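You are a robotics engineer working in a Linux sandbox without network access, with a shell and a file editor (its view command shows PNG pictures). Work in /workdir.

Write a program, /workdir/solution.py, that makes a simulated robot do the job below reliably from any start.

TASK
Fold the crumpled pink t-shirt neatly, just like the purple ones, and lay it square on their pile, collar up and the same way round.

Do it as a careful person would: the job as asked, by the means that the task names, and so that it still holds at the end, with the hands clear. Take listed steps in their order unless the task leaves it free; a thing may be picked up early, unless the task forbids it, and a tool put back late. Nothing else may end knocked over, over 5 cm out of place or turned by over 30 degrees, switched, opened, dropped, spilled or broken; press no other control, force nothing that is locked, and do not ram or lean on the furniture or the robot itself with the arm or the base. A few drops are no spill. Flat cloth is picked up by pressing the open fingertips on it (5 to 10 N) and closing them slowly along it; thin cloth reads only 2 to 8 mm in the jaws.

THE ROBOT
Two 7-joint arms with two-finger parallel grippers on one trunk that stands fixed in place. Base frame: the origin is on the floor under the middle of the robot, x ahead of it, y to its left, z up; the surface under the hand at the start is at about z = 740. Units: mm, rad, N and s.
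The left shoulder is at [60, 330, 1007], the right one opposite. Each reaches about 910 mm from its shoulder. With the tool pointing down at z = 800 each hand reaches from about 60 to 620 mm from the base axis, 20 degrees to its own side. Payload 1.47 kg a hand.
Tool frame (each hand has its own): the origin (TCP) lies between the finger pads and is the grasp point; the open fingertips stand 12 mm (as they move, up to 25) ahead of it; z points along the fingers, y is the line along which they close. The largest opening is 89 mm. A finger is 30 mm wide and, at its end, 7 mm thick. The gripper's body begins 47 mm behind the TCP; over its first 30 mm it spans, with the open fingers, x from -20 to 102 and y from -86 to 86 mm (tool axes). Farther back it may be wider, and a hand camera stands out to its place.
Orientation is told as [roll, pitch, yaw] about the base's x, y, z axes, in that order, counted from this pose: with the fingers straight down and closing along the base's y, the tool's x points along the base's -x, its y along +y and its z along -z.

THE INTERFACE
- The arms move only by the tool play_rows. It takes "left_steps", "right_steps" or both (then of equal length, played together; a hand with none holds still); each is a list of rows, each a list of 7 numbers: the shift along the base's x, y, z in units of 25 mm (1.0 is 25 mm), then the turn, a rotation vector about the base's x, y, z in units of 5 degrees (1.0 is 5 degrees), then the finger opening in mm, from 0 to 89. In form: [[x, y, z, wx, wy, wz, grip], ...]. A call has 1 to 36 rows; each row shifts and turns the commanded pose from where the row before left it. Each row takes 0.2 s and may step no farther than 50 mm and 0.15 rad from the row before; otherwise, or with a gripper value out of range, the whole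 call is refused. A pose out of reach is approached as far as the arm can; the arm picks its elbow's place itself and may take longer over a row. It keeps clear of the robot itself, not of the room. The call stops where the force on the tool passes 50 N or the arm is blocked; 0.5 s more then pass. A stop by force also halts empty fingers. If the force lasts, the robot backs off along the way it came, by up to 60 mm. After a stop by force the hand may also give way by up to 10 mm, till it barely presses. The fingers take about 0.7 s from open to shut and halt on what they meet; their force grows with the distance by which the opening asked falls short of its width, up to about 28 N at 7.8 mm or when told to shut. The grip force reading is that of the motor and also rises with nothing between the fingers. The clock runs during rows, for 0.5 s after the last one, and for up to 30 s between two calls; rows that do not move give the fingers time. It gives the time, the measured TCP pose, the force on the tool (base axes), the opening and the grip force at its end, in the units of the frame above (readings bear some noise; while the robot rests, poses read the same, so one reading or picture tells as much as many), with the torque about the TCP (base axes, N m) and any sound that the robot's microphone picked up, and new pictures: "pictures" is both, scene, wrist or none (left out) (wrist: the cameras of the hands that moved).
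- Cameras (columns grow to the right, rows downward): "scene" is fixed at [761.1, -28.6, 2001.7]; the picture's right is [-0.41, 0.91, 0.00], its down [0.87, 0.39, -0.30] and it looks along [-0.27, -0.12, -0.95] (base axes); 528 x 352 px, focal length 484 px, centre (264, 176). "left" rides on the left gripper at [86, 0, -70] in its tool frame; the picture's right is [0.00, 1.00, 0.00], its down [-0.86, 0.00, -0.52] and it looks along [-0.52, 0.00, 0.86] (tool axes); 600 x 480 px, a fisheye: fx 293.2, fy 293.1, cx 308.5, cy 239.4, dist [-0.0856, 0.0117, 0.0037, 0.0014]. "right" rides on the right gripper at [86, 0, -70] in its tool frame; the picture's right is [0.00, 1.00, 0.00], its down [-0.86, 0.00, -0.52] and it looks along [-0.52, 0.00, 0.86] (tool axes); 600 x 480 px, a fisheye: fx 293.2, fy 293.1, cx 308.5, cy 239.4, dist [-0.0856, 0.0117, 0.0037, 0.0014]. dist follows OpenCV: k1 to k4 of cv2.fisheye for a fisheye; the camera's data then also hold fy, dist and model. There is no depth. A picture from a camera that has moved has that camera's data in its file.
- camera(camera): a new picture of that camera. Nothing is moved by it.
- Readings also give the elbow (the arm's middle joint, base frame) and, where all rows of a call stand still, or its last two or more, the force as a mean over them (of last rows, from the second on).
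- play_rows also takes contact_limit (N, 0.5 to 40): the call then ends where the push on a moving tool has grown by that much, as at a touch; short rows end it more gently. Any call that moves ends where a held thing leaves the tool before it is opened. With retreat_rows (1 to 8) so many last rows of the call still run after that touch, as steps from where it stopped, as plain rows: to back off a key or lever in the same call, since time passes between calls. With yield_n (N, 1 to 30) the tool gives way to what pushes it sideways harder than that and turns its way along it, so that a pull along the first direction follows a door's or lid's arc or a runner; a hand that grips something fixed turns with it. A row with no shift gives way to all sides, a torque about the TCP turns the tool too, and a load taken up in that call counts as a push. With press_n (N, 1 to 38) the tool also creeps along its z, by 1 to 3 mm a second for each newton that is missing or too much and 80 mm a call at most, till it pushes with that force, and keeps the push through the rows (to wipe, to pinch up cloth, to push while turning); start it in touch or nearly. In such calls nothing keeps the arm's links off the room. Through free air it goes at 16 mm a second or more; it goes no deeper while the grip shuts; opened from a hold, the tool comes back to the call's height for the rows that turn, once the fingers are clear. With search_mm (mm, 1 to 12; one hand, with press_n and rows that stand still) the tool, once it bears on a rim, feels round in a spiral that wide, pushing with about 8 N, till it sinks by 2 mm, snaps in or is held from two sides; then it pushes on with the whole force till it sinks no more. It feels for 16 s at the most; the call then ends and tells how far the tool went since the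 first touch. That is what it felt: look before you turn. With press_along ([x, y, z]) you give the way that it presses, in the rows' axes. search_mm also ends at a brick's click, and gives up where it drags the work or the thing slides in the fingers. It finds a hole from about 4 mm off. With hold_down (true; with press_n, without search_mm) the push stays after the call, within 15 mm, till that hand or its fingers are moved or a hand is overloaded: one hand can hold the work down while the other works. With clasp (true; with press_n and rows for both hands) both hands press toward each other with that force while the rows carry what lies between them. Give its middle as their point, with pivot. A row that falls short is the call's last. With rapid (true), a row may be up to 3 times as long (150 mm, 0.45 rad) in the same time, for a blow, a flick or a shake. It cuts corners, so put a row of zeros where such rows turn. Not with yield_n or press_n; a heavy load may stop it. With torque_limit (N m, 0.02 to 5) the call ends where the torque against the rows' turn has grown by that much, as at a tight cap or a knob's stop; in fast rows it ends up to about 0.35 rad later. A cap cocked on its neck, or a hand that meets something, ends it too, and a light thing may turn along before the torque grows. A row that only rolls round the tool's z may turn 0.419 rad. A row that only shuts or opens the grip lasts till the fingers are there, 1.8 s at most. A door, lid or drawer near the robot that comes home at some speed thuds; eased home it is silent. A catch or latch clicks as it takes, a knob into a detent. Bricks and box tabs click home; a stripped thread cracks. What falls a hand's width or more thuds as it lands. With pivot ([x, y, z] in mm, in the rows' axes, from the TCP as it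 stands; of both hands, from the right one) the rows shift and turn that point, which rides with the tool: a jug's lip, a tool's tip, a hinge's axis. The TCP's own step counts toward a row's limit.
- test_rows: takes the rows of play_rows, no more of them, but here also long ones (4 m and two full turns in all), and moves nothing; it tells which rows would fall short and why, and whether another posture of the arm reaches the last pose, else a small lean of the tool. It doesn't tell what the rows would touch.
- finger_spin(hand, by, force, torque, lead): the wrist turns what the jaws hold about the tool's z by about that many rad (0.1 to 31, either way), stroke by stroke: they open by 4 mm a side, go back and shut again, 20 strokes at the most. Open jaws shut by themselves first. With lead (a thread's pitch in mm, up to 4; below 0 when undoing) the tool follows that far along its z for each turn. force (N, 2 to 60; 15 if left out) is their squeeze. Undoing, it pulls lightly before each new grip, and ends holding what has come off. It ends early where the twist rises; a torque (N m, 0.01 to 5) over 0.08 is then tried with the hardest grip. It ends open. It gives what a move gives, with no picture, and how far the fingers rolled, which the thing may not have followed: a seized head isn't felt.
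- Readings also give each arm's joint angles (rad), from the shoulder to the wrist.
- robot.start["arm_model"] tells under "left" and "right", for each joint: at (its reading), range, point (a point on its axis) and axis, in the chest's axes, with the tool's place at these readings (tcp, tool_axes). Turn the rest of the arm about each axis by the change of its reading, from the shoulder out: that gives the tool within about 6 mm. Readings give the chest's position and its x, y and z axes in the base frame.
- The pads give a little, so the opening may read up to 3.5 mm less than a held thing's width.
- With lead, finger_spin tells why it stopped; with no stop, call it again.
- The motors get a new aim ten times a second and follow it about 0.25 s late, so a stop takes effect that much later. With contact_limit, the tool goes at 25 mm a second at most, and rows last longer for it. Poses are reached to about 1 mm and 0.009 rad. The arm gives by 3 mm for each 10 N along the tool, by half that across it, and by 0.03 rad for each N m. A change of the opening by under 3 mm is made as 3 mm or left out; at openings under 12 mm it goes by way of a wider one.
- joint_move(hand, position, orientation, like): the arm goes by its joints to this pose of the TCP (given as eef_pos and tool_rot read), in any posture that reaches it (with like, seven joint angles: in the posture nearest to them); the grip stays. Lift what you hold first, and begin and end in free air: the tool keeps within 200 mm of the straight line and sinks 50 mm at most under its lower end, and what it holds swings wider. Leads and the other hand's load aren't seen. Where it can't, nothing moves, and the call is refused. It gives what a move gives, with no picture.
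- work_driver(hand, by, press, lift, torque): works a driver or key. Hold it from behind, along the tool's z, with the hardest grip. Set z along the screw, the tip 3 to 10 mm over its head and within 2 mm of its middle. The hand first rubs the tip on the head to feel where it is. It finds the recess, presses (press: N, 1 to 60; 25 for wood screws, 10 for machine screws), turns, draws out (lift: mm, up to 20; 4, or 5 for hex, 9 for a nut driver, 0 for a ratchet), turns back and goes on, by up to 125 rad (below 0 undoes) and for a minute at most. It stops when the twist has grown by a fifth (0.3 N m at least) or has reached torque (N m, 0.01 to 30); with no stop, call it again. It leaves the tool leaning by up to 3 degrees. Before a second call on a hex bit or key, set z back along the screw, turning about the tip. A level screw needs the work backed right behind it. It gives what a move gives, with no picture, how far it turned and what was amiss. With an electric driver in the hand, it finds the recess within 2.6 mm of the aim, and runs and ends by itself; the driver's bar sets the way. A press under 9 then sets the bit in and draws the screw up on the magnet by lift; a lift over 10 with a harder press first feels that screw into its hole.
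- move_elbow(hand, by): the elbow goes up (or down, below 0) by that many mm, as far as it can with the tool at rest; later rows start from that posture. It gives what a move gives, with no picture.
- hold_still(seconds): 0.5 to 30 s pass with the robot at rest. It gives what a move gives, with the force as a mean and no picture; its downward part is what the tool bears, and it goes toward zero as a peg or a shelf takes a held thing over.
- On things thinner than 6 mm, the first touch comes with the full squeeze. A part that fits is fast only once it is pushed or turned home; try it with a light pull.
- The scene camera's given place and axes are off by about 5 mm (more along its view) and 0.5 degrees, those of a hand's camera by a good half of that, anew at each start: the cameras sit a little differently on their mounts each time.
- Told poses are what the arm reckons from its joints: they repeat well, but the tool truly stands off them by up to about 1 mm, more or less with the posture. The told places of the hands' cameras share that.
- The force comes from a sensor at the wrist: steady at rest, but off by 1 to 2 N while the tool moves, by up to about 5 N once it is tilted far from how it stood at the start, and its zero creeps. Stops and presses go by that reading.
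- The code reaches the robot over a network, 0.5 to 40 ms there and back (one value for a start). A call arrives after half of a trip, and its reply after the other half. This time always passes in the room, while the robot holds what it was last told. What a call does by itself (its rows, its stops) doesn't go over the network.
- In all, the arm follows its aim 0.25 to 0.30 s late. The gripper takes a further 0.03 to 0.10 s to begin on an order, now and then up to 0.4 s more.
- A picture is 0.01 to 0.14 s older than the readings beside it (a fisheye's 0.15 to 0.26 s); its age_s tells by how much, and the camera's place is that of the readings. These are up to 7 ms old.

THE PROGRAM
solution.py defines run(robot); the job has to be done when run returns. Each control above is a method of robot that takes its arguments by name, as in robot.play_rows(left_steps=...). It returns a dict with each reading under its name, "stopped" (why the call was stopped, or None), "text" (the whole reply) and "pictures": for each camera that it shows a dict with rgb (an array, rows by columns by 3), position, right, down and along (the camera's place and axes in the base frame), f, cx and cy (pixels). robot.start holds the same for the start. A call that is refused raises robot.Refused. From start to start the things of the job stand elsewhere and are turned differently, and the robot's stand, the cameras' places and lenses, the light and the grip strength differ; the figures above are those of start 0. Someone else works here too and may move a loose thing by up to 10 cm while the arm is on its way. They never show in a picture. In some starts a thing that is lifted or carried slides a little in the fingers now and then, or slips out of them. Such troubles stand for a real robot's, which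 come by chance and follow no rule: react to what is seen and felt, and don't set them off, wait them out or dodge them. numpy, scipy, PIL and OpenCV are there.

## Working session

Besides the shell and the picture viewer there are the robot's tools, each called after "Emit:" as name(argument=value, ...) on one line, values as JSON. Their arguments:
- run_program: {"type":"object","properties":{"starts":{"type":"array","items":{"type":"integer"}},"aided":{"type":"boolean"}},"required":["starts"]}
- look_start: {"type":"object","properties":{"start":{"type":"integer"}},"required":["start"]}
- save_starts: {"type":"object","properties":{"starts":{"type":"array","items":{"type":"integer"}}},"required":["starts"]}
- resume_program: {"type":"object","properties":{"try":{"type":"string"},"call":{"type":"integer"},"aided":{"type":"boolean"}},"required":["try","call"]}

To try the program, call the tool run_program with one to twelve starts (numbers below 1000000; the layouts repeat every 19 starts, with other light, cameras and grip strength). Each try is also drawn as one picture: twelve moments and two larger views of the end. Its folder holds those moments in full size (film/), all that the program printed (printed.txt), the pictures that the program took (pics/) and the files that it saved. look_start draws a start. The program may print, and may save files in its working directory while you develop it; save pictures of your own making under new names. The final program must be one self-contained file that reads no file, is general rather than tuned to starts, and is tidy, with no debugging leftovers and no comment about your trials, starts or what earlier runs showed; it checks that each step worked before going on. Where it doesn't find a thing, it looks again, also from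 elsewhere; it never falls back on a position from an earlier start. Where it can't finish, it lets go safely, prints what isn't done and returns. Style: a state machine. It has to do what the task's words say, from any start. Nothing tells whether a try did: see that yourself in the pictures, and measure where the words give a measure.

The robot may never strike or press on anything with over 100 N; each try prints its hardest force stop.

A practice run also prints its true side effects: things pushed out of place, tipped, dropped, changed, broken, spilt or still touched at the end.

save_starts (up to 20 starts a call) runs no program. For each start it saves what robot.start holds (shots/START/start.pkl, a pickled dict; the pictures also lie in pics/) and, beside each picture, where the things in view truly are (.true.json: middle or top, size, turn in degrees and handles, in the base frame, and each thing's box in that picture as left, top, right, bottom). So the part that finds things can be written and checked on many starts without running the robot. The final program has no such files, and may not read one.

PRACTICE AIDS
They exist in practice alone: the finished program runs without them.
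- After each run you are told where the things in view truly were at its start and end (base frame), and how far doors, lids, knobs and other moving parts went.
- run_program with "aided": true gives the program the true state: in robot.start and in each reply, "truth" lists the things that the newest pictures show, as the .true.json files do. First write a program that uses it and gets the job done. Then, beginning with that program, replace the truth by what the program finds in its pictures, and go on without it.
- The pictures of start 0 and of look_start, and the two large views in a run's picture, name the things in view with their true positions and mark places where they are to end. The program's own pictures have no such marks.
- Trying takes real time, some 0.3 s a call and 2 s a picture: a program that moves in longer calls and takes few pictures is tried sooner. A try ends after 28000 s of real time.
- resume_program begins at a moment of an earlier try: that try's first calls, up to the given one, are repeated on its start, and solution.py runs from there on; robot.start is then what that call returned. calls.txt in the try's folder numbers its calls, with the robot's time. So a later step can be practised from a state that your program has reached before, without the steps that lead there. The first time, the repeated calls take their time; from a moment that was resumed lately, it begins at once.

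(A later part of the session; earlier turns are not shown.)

View /workdir/view/m.png

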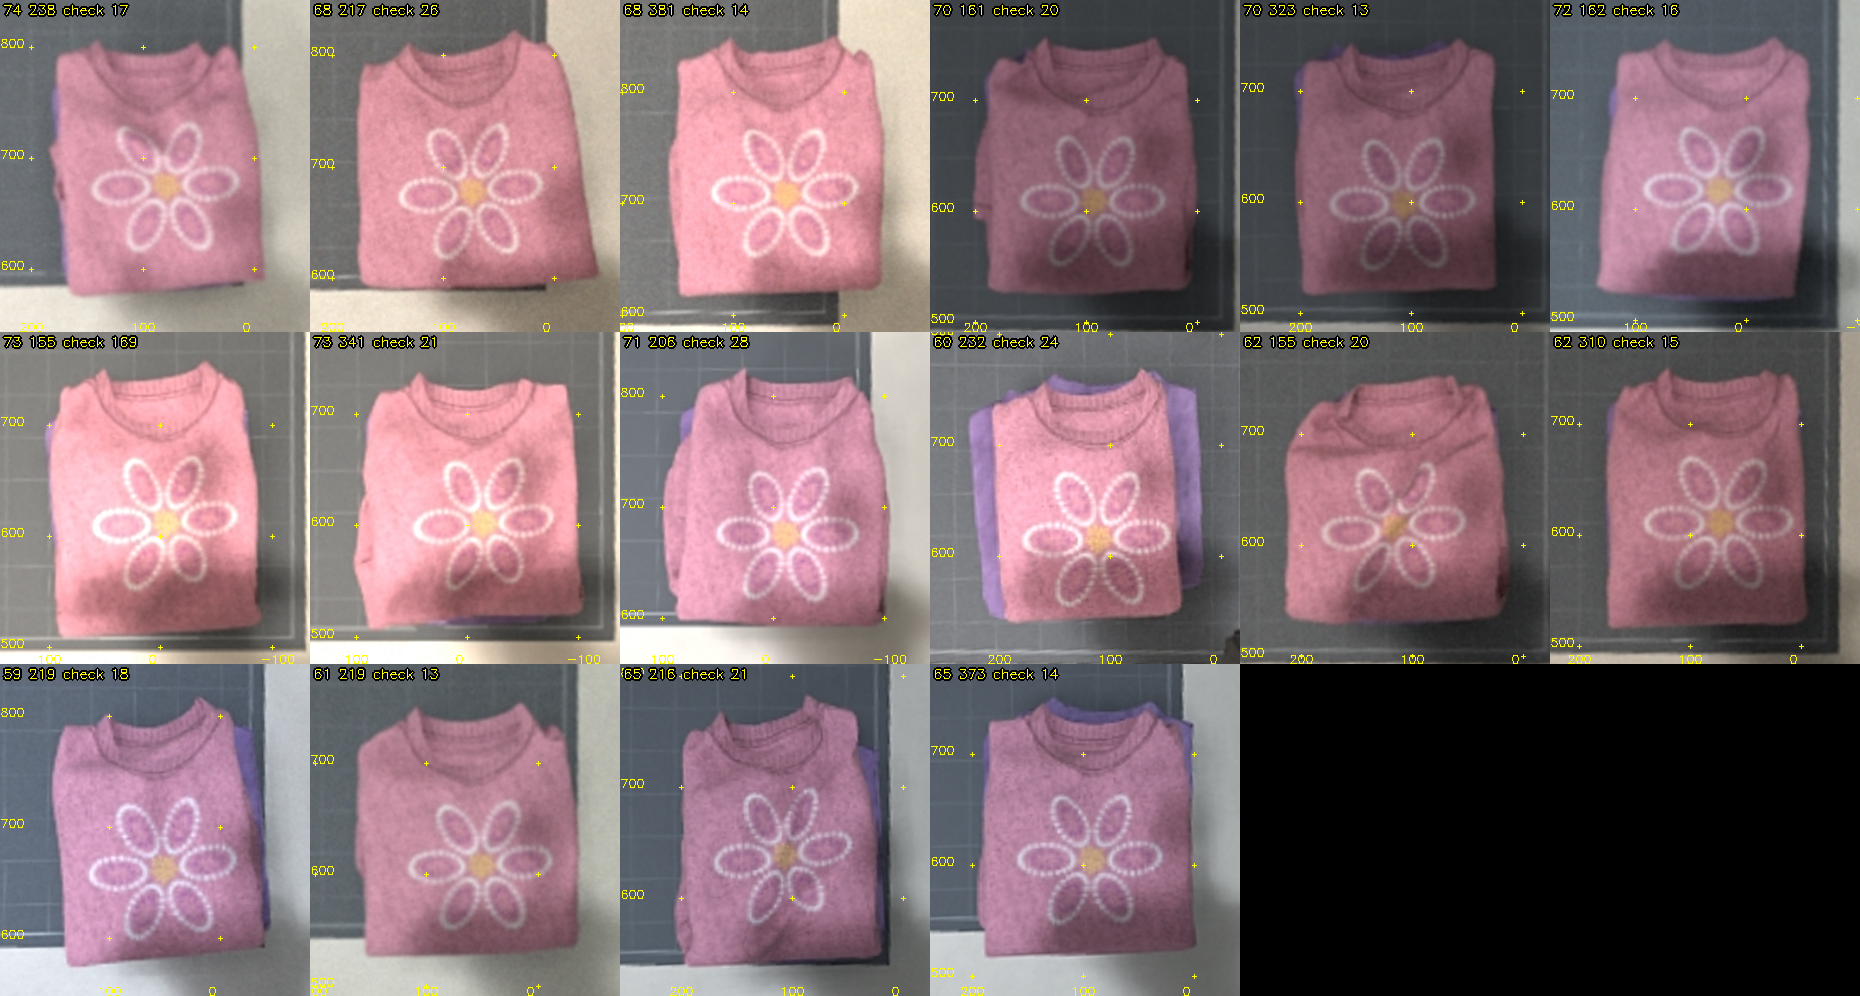

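```bash
cd /workdir; wc -l src/*.py; cat src/a_head.py src/b_vision.py
```

```text
   60 src/a_head.py
  168 src/b_vision.py
  137 src/c_model.py
  247 src/d_arms.py
  594 src/e_job.py
 1206 total
"""Fold the crumpled pink t-shirt and lay it on the pile of purple ones.

The shirt is hung up by one corner, stretched between that and the lowest one, and spread
by the shoulders and the hem in turn until it lies flat, face down. Its sides are folded in.
The pile stands beyond the left arm's reach, so it is drawn near; the hem half is laid on it,
the collar half is folded over on top, and the pile is pushed back to where it stood.
A package that is not neat is taken off again and folded afresh.

Lengths are in mm and angles in degrees, in the robot's base frame.
"""
import re
from dataclasses import dataclass, replace

import cv2
import numpy as np
from scipy.ndimage import map_coordinates
from scipy.optimize import least_squares
from scipy.spatial.transform import Rotation

HANDS = ("left", "right")
SIDE = {"left": 1, "right": -1}
TABLE = 740.0
PILE_TOP = TABLE + 62
UP = np.array([0.0, 0.0, 1.0])


class Trouble(Exception):
    """A step did not work out."""


class Hopeless(Exception):
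    """The job cannot be finished."""


def unit(vector):
    vector = np.asarray(vector, float)
    return vector / (np.linalg.norm(vector) + 1e-12)


def heading(angle):
    return np.array([np.cos(np.radians(angle)), np.sin(np.radians(angle))])


def bearing(vector):
    return float(np.degrees(np.arctan2(vector[1], vector[0])))


def wrap(angle):
    return (angle + 180) % 360 - 180


def turned(points, angle):
    cos, sin = heading(angle)
    return np.asarray(points, float) @ np.array([[cos, sin], [-sin, cos]])


def at(point, z):
    return np.array([point[0], point[1], z], float)


# ---------------------------------------------------------------- seeing

CELL = 2.0
FAR, LEFT = 1200.0, 700.0
GRID_Y, GRID_X = np.meshgrid(np.arange(LEFT, -LEFT, -CELL), np.arange(FAR, 100, -CELL))
FINGER_ROW = 288  # a hand camera sees its own fingers from this row down


def project(camera, points):
    """Pixels at which a hand camera (a fisheye) sees points of the base frame."""
    offset = points - np.asarray(camera["position"], float)
    x, y, z = (offset @ np.asarray(camera[axis]) for axis in ("right", "down", "along"))
    radius = np.hypot(x, y) + 1e-9
    angle = np.arctan2(radius, z)
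    bent = angle * (1 + sum(k * angle ** (2 * i + 2) for i, k in enumerate(camera["dist"])))
    return (camera["cx"] + camera["f"] * bent * x / radius,
            camera["cy"] + camera["fy"] * bent * y / radius)


def tones(rgb):
    """A picture's redness, blueness and brightness."""
    image = cv2.GaussianBlur(rgb.astype(np.float32), (0, 0), 0.8) + 2
    return np.log(image[..., 0] / image[..., 1]), np.log(image[..., 2] / image[..., 1]), image.mean(2)


def table_tones(rgb):
    """The tones of the table top in a picture that shows much of it."""
    red, blue, light = tones(rgb)
    table = ((light > np.percentile(light, 55)) & (rgb.max(2) < 250)
             & (abs(red) < 0.2) & (blue > -0.3) & (blue < 0.1))
    return [np.median(tone[table]) for tone in (red, blue, light)]


def colour_classes(rgb, table):
    """Label a picture's pixels by their colour relative to the table top's."""
    red, blue, light = tones(rgb)
    red, blue, light = red - table[0], blue - table[1], light / table[2]
    red_around, light_around = (cv2.medianBlur(np.clip(150 * tone, 0, 255).astype(np.uint8), 21) / 150
                                for tone in (red, light))
    seen = light > 0.1
    seen[FINGER_ROW:] = False
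    return {"seen": seen,
            "pink": seen & (red > 0.19) & (blue > 0.03) & (blue < 0.9 * red),
            "purple": seen & (blue > 0.22) & (red > 0.03) & (blue > 1.3 * red),
            "pale": seen & (red < 0.7 * red_around) & (light > 1.05 * light_around),
            "table": seen & (abs(red) < 0.12) & (abs(blue) < 0.12) & (light > 0.4)}


def cells(points):
    """Grid rows and columns of points on the table."""
    points = np.asarray(points, float)
    return (FAR - points[..., 0]) / CELL, (LEFT - points[..., 1]) / CELL


def signed_distance(mask):
    """Distance to a mask's border, below zero inside it."""
    inside = cv2.distanceTransform(mask.astype(np.uint8), cv2.DIST_L2, cv2.DIST_MASK_PRECISE)
    outside = cv2.distanceTransform((~mask).astype(np.uint8), cv2.DIST_L2, cv2.DIST_MASK_PRECISE)
    return CELL * np.where(mask, 0.5 - inside, outside - 0.5)


@dataclass
class Box:
    """A rectangle on the table; its length points away from the robot, its width to the left."""
    centre: np.ndarray
    angle: float
    length: float
    width: float

    def place(self, along, across=0):
        return self.centre + turned((along, across), self.angle)

    def own(self, points):
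        return turned(points - self.centre, -self.angle)

    def distance(self, points):
        return (abs(self.own(points)) - (self.length / 2, self.width / 2)).max(-1)


class Patch:
    """The silhouette of one thing, seen from above."""

    def __init__(self, contour):
        self.mask = cv2.drawContours(np.zeros(GRID_X.shape, np.uint8), [contour], -1, 1, -1) > 0
        self.points = np.c_[GRID_X[self.mask], GRID_Y[self.mask]]
        self.outline = np.array([FAR, LEFT]) - CELL * contour[:, 0, ::-1]
        self.centre = self.points.mean(0)
        self.area = len(self.points) * CELL ** 2
        self.field = signed_distance(self.mask)

    def distance(self, points):
        return map_coordinates(self.field, cells(np.atleast_2d(points)), order=1, mode="nearest")

    def rim(self, start, direction):
        """Where the way from an inner point along a direction leaves the silhouette."""
        way = start + np.arange(400.0)[:, None] * direction
        outside = self.distance(way) > 0
        if outside[0]:
            raise Trouble("the cloth is not where it should be")
        return way[np.argmax(outside)]

    def nearest(self, point):
        return self.outline[np.argmin(np.linalg.norm(self.outline - point, axis=1))]

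    def farthest(self, point):
        return self.outline[np.argmax(np.linalg.norm(self.outline - point, axis=1))]

    def around(self, point):
        return self.points[np.linalg.norm(self.points - point, axis=1) < 40]

    def outward(self, point):
        """The way out of the silhouette at a point of its outline."""
        return unit(point - self.around(point).mean(0))

    def box(self):
        """The smallest rectangle around the silhouette."""
        angle = min(np.arange(-44, 44.1, 0.5), key=lambda a: np.ptp(turned(self.outline, -a), axis=0).prod())
        own = turned(self.outline, -angle)
        return Box(turned((own.min(0) + own.max(0)) / 2, angle), angle, *(np.ptp(own, axis=0) + CELL))


class View:
    """The pictures of one look, mapped onto level planes."""

    def __init__(self, cameras, tables):
        self.cameras = [(camera, colour_classes(camera["rgb"], table))
                        for camera, table in zip(cameras, tables)]

    def share(self, colour, z):
        """For each grid cell, the share of the cameras that see this colour there."""
        plane = np.dstack([GRID_X, GRID_Y, np.full_like(GRID_X, z)])
        votes = voters = 0
        for camera, classes in self.cameras:
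            u, v = (pixels.astype(np.float32) for pixels in project(camera, plane))
            votes += cv2.remap(classes[colour].astype(np.float32), u, v, cv2.INTER_LINEAR)
            voters += cv2.remap(classes["seen"].astype(np.float32), u, v, cv2.INTER_LINEAR)
        return cv2.GaussianBlur(votes / np.maximum(voters, 1), (0, 0), 1.2)

    def patch(self, colour, z):
        """The largest silhouette of a colour, or None."""
        mask = (self.share(colour, z) > 0.5).astype(np.uint8)
        contours = cv2.findContours(mask, cv2.RETR_EXTERNAL, cv2.CHAIN_APPROX_NONE)[0]
        largest = max(contours, key=cv2.contourArea, default=None)
        if largest is None or cv2.contourArea(largest) * CELL ** 2 < 5000:
            return None
        return Patch(largest)

    def border(self, point, outward, band, z):
        """The outermost cloth within a narrow band through a point of the shirt's rim."""
        pink = self.share("pink", z) > 0.5
        offsets = np.c_[GRID_X[pink], GRID_Y[pink]] - point
        along, aside = offsets @ outward, offsets @ heading(bearing(outward) + 90)
        near = (abs(along) < 45) & (abs(aside) < band)
        if near.sum() < 10 or along[near].max() > 40:
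            raise Trouble("the shirt's rim is not where it was")
        return point + offsets[near & (along > along[near].max() - 3)].mean(0) + 2 * outward

    def shows_print(self, patch, z):
        """Whether some of the flower's pale petals show within a silhouette."""
        return self.share("pale", z)[patch.field < -14].sum() * CELL ** 2 > 120

    def table_edge(self):
        """The x of the table's near edge."""
        band = (GRID_Y[0] > -50) & (GRID_Y[0] < 300)
        on_table = self.share("table", TABLE)[:, band].mean(1) > 0.5
        return float(GRID_X[on_table, 0].min(initial=FAR))
```

```bash
cd /workdir; cat src/c_model.py
```

```text
# ---------------------------------------------------------------- the shirt's shape

# The flat shirt in its own axes: u from the hem to the collar, v across.
HEM = np.array([0.0, 155.0])
ARMPIT = np.array([248.0, 157.0])
SLEEVE = np.array([313.0, 244.0])
SHOULDER = np.array([385.0, 138.0])
NECK = np.array([427.0, 51.0])
FLOWER = np.array([270.0, 0.0])
MIDDLE = np.array([215.0, 0.0])
MIRROR = np.array([1.0, -1.0])
HALF = np.array([HEM, ARMPIT, (237, 186), SLEEVE, SHOULDER, NECK, (418, 25)])
PATTERN = np.vstack([HALF, HALF[::-1] * MIRROR])
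PATTERN_OFFSET = np.array([400.0, 0.0])
NO_CREASE = 400
FOLDED = np.array([228.0, 188.0])  # the length and width of the shirts on the pile


def pattern_patch():
    rows, columns = cells(PATTERN + PATTERN_OFFSET)
    corners = np.round(np.c_[columns, rows]).astype(np.int32)
    mask = cv2.fillPoly(np.zeros(GRID_X.shape, np.uint8), [corners], 1)
    return Patch(cv2.findContours(mask, cv2.RETR_EXTERNAL, cv2.CHAIN_APPROX_NONE)[0][0])


FLAT = pattern_patch()
FLAT_OUTLINE = FLAT.outline[::8] - PATTERN_OFFSET


def spaced(outline, count):
    return outline[np.linspace(0, len(outline), count, endpoint=False).astype(int)]


@dataclass
class Shape:
    """The shirt lying flat but for one straight crease."""
    x: float
    y: float
    angle: float          # the way from the hem to the collar
    crease_angle: float   # the crease's normal, in the shirt's axes
    crease_offset: float  # its distance from the shirt's middle; what lies beyond is folded back
    misfit: float = np.inf       # the mean distance from the silhouette that was seen,
    hem_misfit: float = np.inf   # and the largest ones along the hem, the body and the sleeves
    body_misfit: float = np.inf
    sleeve_misfit: float = np.inf

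    def own(self, points):
        return turned(points - (self.x, self.y), -self.angle) + MIDDLE

    @property
    def flat(self):
        return self.crease_offset > NO_CREASE - 100

    def collar_near(self, tolerance):
        """Whether the collar points toward the robot."""
        return abs(wrap(self.way(NECK * (1, 0), (1, 0)) - 180)) < tolerance

    def beyond(self, own):
        return (own - MIDDLE) @ heading(self.crease_angle) - self.crease_offset

    def across(self, own):
        """The mirror image of points in the crease."""
        return own - 2 * self.beyond(own)[..., None] * heading(self.crease_angle)

    def place(self, own):
        """Where points of the shirt lie on the table."""
        own = np.asarray(own, float)
        own = np.where((self.beyond(own) > 0)[..., None], self.across(own), own)
        return turned(own - MIDDLE, self.angle) + (self.x, self.y)

    def distance(self, points):
        """Signed distance of points on the table from the shape's silhouette."""
        own = self.own(points)
        layers = FLAT.distance(np.vstack([own, self.across(own)]) + PATTERN_OFFSET)
        return np.maximum(self.beyond(own), layers.reshape(2, -1).min(0))

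    def errors(self, patch, outline):
        overhang = np.maximum(patch.distance(self.place(FLAT_OUTLINE)), 0)
        return np.r_[self.distance(outline), overhang]

    def alone(self, own):
        """Whether the other side of the crease stays clear of this point of the shirt."""
        return FLAT.distance(self.across(own) + PATTERN_OFFSET)[0] > 18

    def way(self, own, direction):
        """The bearing on the table of a direction at a point of the shirt."""
        return bearing(self.place(own + direction) - self.place(own))


def refined(start, patch, outline):
    result = least_squares(lambda values: Shape(*values).errors(patch, outline), start,
                           loss="cauchy", f_scale=6, max_nfev=25)
    shape, errors = Shape(*result.x), abs(result.fun)
    u, v = np.vstack([shape.own(outline), FLAT_OUTLINE]).T
    hem, sleeves = u < 50, (u > 215) & (abs(v) > 130)
    return replace(shape, misfit=np.minimum(errors, 30).mean(), hem_misfit=errors[hem].max(),
                   body_misfit=errors[~hem & ~sleeves].max(), sleeve_misfit=errors[sleeves].max())


def fit_shape(patch, spread):
    """The Shape that explains a silhouette best, without a crease if that will do.

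    A shirt that has just been `spread` has pleats rather than a crease, so there less will do.
    """
    outline = spaced(patch.outline, 110)
    inner = FLAT.points[::37] - PATTERN_OFFSET

    def best(creases, tries):
        guesses = []
        for crease in creases:
            shape = Shape(0, 0, 0, *crease)
            covered = FLAT.distance(shape.across(inner) + PATTERN_OFFSET) < 0
            centre = shape.place(inner[~(covered & (shape.beyond(inner) > 0))]).mean(0)
            for angle in range(0, 360, 12):
                start = (*(patch.centre - turned(centre, angle)), angle, *crease)
                guesses.append((np.mean(abs(Shape(*start).distance(outline[::3]))), start))
        shapes = [refined(start, patch, outline) for _, start in sorted(guesses)[:tries]]
        return min(shapes, key=lambda shape: shape.misfit)

    flat = best([(0, NO_CREASE)], 4)
    if max(flat.hem_misfit, flat.body_misfit) < 40 or spread and flat.misfit < 18 and flat.collar_near(25):
        return flat
    return best([(angle, offset) for angle in range(0, 360, 15) for offset in range(10, 200, 30)], 30)


def misshape(package):
    """The most by which a folded shirt's size, collar tips, sides or corners are off."""
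    box = package.box()
    along, across = box.own(package.outline).T
    tips = [across[np.argmax(np.where(side * across > 0, along, 0))] - side * NECK[1] for side in (1, -1)]
    body = (along > 18 - box.length / 2) & (along < 55)
    sides = across[body & (across > 0)], across[body & (across < 0)], along[(along < 0) & (abs(across) < 70)]
    crooked = max(np.ptp(side) if len(side) else np.inf for side in sides)
    gaps = 0.9 - package.area / (box.length * box.width)
    return max(*abs(FOLDED - (box.length, box.width)), *np.abs(tips), 1.4 * crooked, 300 * gaps)
```

```bash
cd /workdir; cat src/d_arms.py
```

```text
# ---------------------------------------------------------------- moving

# A hand's pose is its place, its yaw about the vertical (the fingers close along yaw + 90,
# the camera sits toward yaw + 180) and its lean: a level vector that points the way the
# fingertips do and is as long as the angle by which they do so.
FINGERS_DOWN = np.diag([-1.0, 1.0, -1.0])
SHOULDER_AT = {"left": np.array([60.0, 330.0]), "right": np.array([60.0, -330.0])}
REACH_HEIGHTS = (765, 900, 1030, 1200, 1300)
REACH_LEANS = (0, 15, 30, 45, 60)
REACH = np.array([[695, 755, 805, 835, 845],
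                  [685, 745, 805, 845, 865],
                  [635, 715, 775, 835, 865],
                  [525, 615, 695, 765, 825],
                  [405, 505, 615, 695, 765]], float)


def azimuth(hand, point):
    return bearing(point[:2] - SHOULDER_AT[hand])


def reach_lean(hand, place):
    """The least lean with which a hand gets to a place."""
    way = place[:2] - SHOULDER_AT[hand]
    reaches = [np.interp(place[2], REACH_HEIGHTS, column) for column in REACH.T]
    return np.interp(np.linalg.norm(way), reaches, REACH_LEANS) * unit(way)


def within_reach(hand, pose):
    """A pose with as much more lean as it takes to get there."""
    needed = reach_lean(hand, pose[:3])
    lack = max(np.linalg.norm(needed) - 3 - pose[4:6] @ unit(needed), 0)
    return pose + np.r_[0, 0, 0, 0, lack * unit(needed), 0]


def lean_apart(hand, place):
    """A lean that reaches a place and keeps the hand clear of the other one beside it."""
    ahead, aside = reach_lean(hand, place)
    return np.array([ahead, -SIDE[hand] * max(-SIDE[hand] * aside, 15)])


def wrist_yaw(hand, closing, uses):
    """The yaw for closing along a line that leaves the wrist most room; uses are (point, turn)."""
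    def strain(yaw):
        return max(abs(yaw + turn - azimuth(hand, point) - 180) for point, turn in uses)
    return min((closing - 90 + 180 * k for k in range(-3, 6)), key=strain)


def step(place=None, yaw=None, lean=None, grip=None, rows=1):
    """A waypoint that takes at least so many rows; what is left out stays as it is."""
    parts = zip((place, yaw, lean, grip), (3, 1, 2, 1))
    return np.hstack([np.full(size, np.nan) if part is None else part for part, size in parts]
                     + [rows]).astype(float)


def orientation(pose):
    lean = Rotation.from_rotvec([pose[5], -pose[4], 0], degrees=True)
    return lean * Rotation.from_euler("z", pose[3], degrees=True)


def level_lean(hand, point, yaw):
    """A lean that reaches a point of the table and keeps both fingertips level if it can."""
    lean = reach_lean(hand, at(point, TABLE + 25))
    along = unit(lean) @ heading(yaw)
    return heading(yaw) * np.linalg.norm(lean) / along if abs(along) > 0.5 else lean


@dataclass
class Pinch:
    """Where and how a hand takes the shirt's rim off the table."""
    point: np.ndarray    # on the rim
    outward: np.ndarray
    yaw: float
    lean: np.ndarray
    inset: float = 8     # of the fingers' middle from the rim
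    opening: float = 28
    band: float = 6      # how far to the side the pinch may move to take the outermost cloth
    level: float = TABLE + 4  # the height of the cloth's top
    force: float = 6
    thickness: float = 1.8    # the least that a sound hold reads in the jaws


class Arms:
    """Plays waypoints on the two arms."""

    def __init__(self, robot):
        self.robot = robot
        self.reading = robot.start
        self.table_tones = {}
        self.grip = {hand: self.width(hand) if self.width(hand) > 15 else 0.0 for hand in HANDS}
        self.yaw = {hand: azimuth(hand, self.place(hand)) + 180
                    + SIDE[hand] * np.degrees(self.reading[hand + "_joint angles"][6])
                    for hand in HANDS}

    def place(self, hand):
        return np.array(self.reading[hand + "_eef_pos"], float)

    def width(self, hand):
        return self.reading[hand + "_grip_width"]

    def holds(self, hand):
        return self.grip[hand] == 0 and self.width(hand) > 1.0

    def pose(self, hand):
        turn = Rotation.from_euler("xyz", self.reading[hand + "_tool_rot"])
        fingers = turn.apply(-UP)
        lean = np.degrees(np.arccos(np.clip(-fingers[2], -1, 1))) * unit(fingers[:2])
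        upright = orientation([0, 0, 0, 0, *lean]).inv() * turn
        yaw = self.yaw[hand] + wrap(bearing(upright.apply([1, 0, 0])) - self.yaw[hand])
        return np.array([*self.place(hand), yaw, *lean, self.grip[hand]])

    def shifted(self, hand, by, **rest):
        return step(self.place(hand) + by, **rest)

    def plan(self, paths, pace):
        """Each hand's pose, row by row, with the hands passing their waypoints together."""
        poses = {hand: [self.pose(hand)] for hand in paths}
        for index in range(max(map(len, paths.values()))):
            changes, count = {}, 1
            for hand, path in paths.items():
                last, goal = poses[hand][-1], path[index] if index < len(path) else step()
                pose = within_reach(hand, np.where(np.isnan(goal[:7]), last, goal[:7]))
                changes[hand] = change = pose - last
                turn = np.hypot(change[3], np.linalg.norm(change[4:6]))
                count = max(count, goal[7], np.linalg.norm(change[:3]) / pace, turn / 8)
            count = int(np.ceil(count))
            for hand, change in changes.items():
                start = poses[hand][-1]
                poses[hand] += [start + change * (k + 1) / count for k in range(count)]
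        return poses

    @staticmethod
    def rows(poses):
        return [[*((b[:3] - a[:3]) / 25).tolist(),
                 *((orientation(b) * orientation(a).inv()).as_rotvec(degrees=True) / 5).tolist(),
                 float(np.clip(b[6], 0, 89))] for a, b in zip(poses, poses[1:])]

    def move(self, paths, pace=48, rest=0, pictures="none", **options):
        """Move along waypoints; a row goes at most `pace` far, and `rest` still rows follow."""
        poses = {hand: way + way[-1:] * rest for hand, way in self.plan(paths, pace).items()}
        done, total = 0, max(map(len, poses.values())) - 1
        while done < total:
            end = min(done + 36, total)
            steps = {hand + "_steps": self.rows(way[done:end + 1]) for hand, way in poses.items()}
            self.reading = self.robot.play_rows(
                **steps, pictures=pictures if end == total else "none", **options)
            stopped = self.reading["stopped"]
            row = re.search(r"row (\d+)", stopped or "")
            done = done + int(row.group(1)) if row else end
            for hand, way in poses.items():
                self.yaw[hand], self.grip[hand] = way[done][3], way[done][6]
            if stopped and ("held thing" not in stopped or self.dropped(paths)):
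                raise Trouble(stopped)
            if stopped:
                left = {hand: [np.r_[pose, 1] for pose in way[done:]] for hand, way in poses.items()}
                return self.move(left, pace, 0, pictures, **options)
        short = max(np.linalg.norm(way[-1][:3] - self.place(hand)) for hand, way in poses.items())
        if short > 25 and "press_n" not in options:
            raise Trouble("a hand did not get to its place")

    def dropped(self, hands):
        return any(self.grip[hand] == 0 and not self.holds(hand) for hand in hands)

    def carry(self, paths, **options):
        """Move with cloth in the hands, and see that it is still there."""
        self.move(paths, **options)
        if self.dropped(paths):
            raise Trouble("the cloth slipped from the fingers")

    def twisted(self, hand):
        """Whether the upper arm has wound itself away from its usual posture."""
        return abs(self.reading[hand + "_joint angles"][2]) > 0.55

    def straighten(self, hand, place):
        """Go to a place in the posture that has the elbow on top, clear of wall and trunk."""
        twist = -SIDE[hand] * np.radians(azimuth(hand, place))
        self.reading = self.robot.joint_move(
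            hand=hand, position=place.tolist(), orientation=[0.0, 0.0, float(np.pi)],
            like=[0.1, 0.0, 0.15, 1.9, 0.0, 1.2, float(twist)])
        self.yaw[hand] = 180.0

    def pinch(self, pinches):
        """Take hold of the cloth; a hand that gets too little of it takes a deeper bite."""
        for _ in range(3):
            self.close_on(pinches)
            pinches = {hand: replace(pinch, inset=pinch.inset + 6, opening=pinch.opening + 10,
                                     force=min(10, pinch.force + 2))
                       for hand, pinch in pinches.items() if self.width(hand) < pinch.thickness}
            if not pinches:
                return
            self.release(pinches)
        raise Trouble("the pinch caught no cloth")

    def close_on(self, pinches):
        """Find the rim from close above, press the open fingertips on it and close them."""
        def over(pinch, point, by):
            lean = np.radians(np.linalg.norm(pinch.lean))
            z = pinch.level + 4 + 24 * np.cos(lean) + 15 * np.sin(lean)
            back = orientation([0, 0, 0, 0, *pinch.lean]).apply(UP)
            return step(at(point, z) + by * back, pinch.yaw, pinch.lean, pinch.opening)

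        self.move({hand: [over(pinch, pinch.point, 125)] for hand, pinch in pinches.items()},
                  rest=1, pictures="wrist")
        paths = {}
        for hand, pinch in pinches.items():
            rim = self.seen([hand]).border(pinch.point, pinch.outward, pinch.band, pinch.level + 2)
            paths[hand] = [over(pinch, rim - pinch.inset * pinch.outward, by) for by in (45, 0)]
        self.move(paths)
        self.move({hand: [step(rows=3), step(grip=0)] for hand in pinches},
                  press_n=max(pinch.force for pinch in pinches.values()), press_along=[0, 0, -1])

    def release(self, hands, opening=24):
        self.move({hand: [self.shifted(hand, 4 * UP, grip=opening, rows=2),
                          self.shifted(hand, 7 * UP),
                          self.shifted(hand, 117 * UP, rows=3)] for hand in hands})

    def middle(self):
        return (self.place("left") + self.place("right"))[:2] / 2

    def span(self):
        """From the right hand to the left one."""
        return self.place("left") - self.place("right")

    def tighten(self, tension=0.8):
        """Part the hands until the cloth between them is taut."""
        for _ in range(16):
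            along = unit(self.span())
            pull = np.subtract(self.reading["right_contact_force"], self.reading["left_contact_force"])
            if pull @ along / 2 > tension:
                return
            by = 6 if pull @ along / 2 > 0.35 else 10
            self.carry({hand: [self.shifted(hand, by * SIDE[hand] * along)] for hand in HANDS}, rest=2)

    def seen(self, hands):
        """The view that these hands' cameras had at the end of the last move."""
        cameras = [self.reading["pictures"][hand] for hand in hands]
        for hand, camera in zip(hands, cameras):
            if hand not in self.table_tones:
                self.table_tones[hand] = table_tones(camera["rgb"])
        return View(cameras, [self.table_tones[hand] for hand in hands])

    def view(self, places, lean=12):
        """Look down from these places."""
        self.move({hand: [step(place, 180, (lean, 0), 89)] for hand, place in places.items()},
                  rest=1, pictures="wrist")
        return self.seen(places)
```

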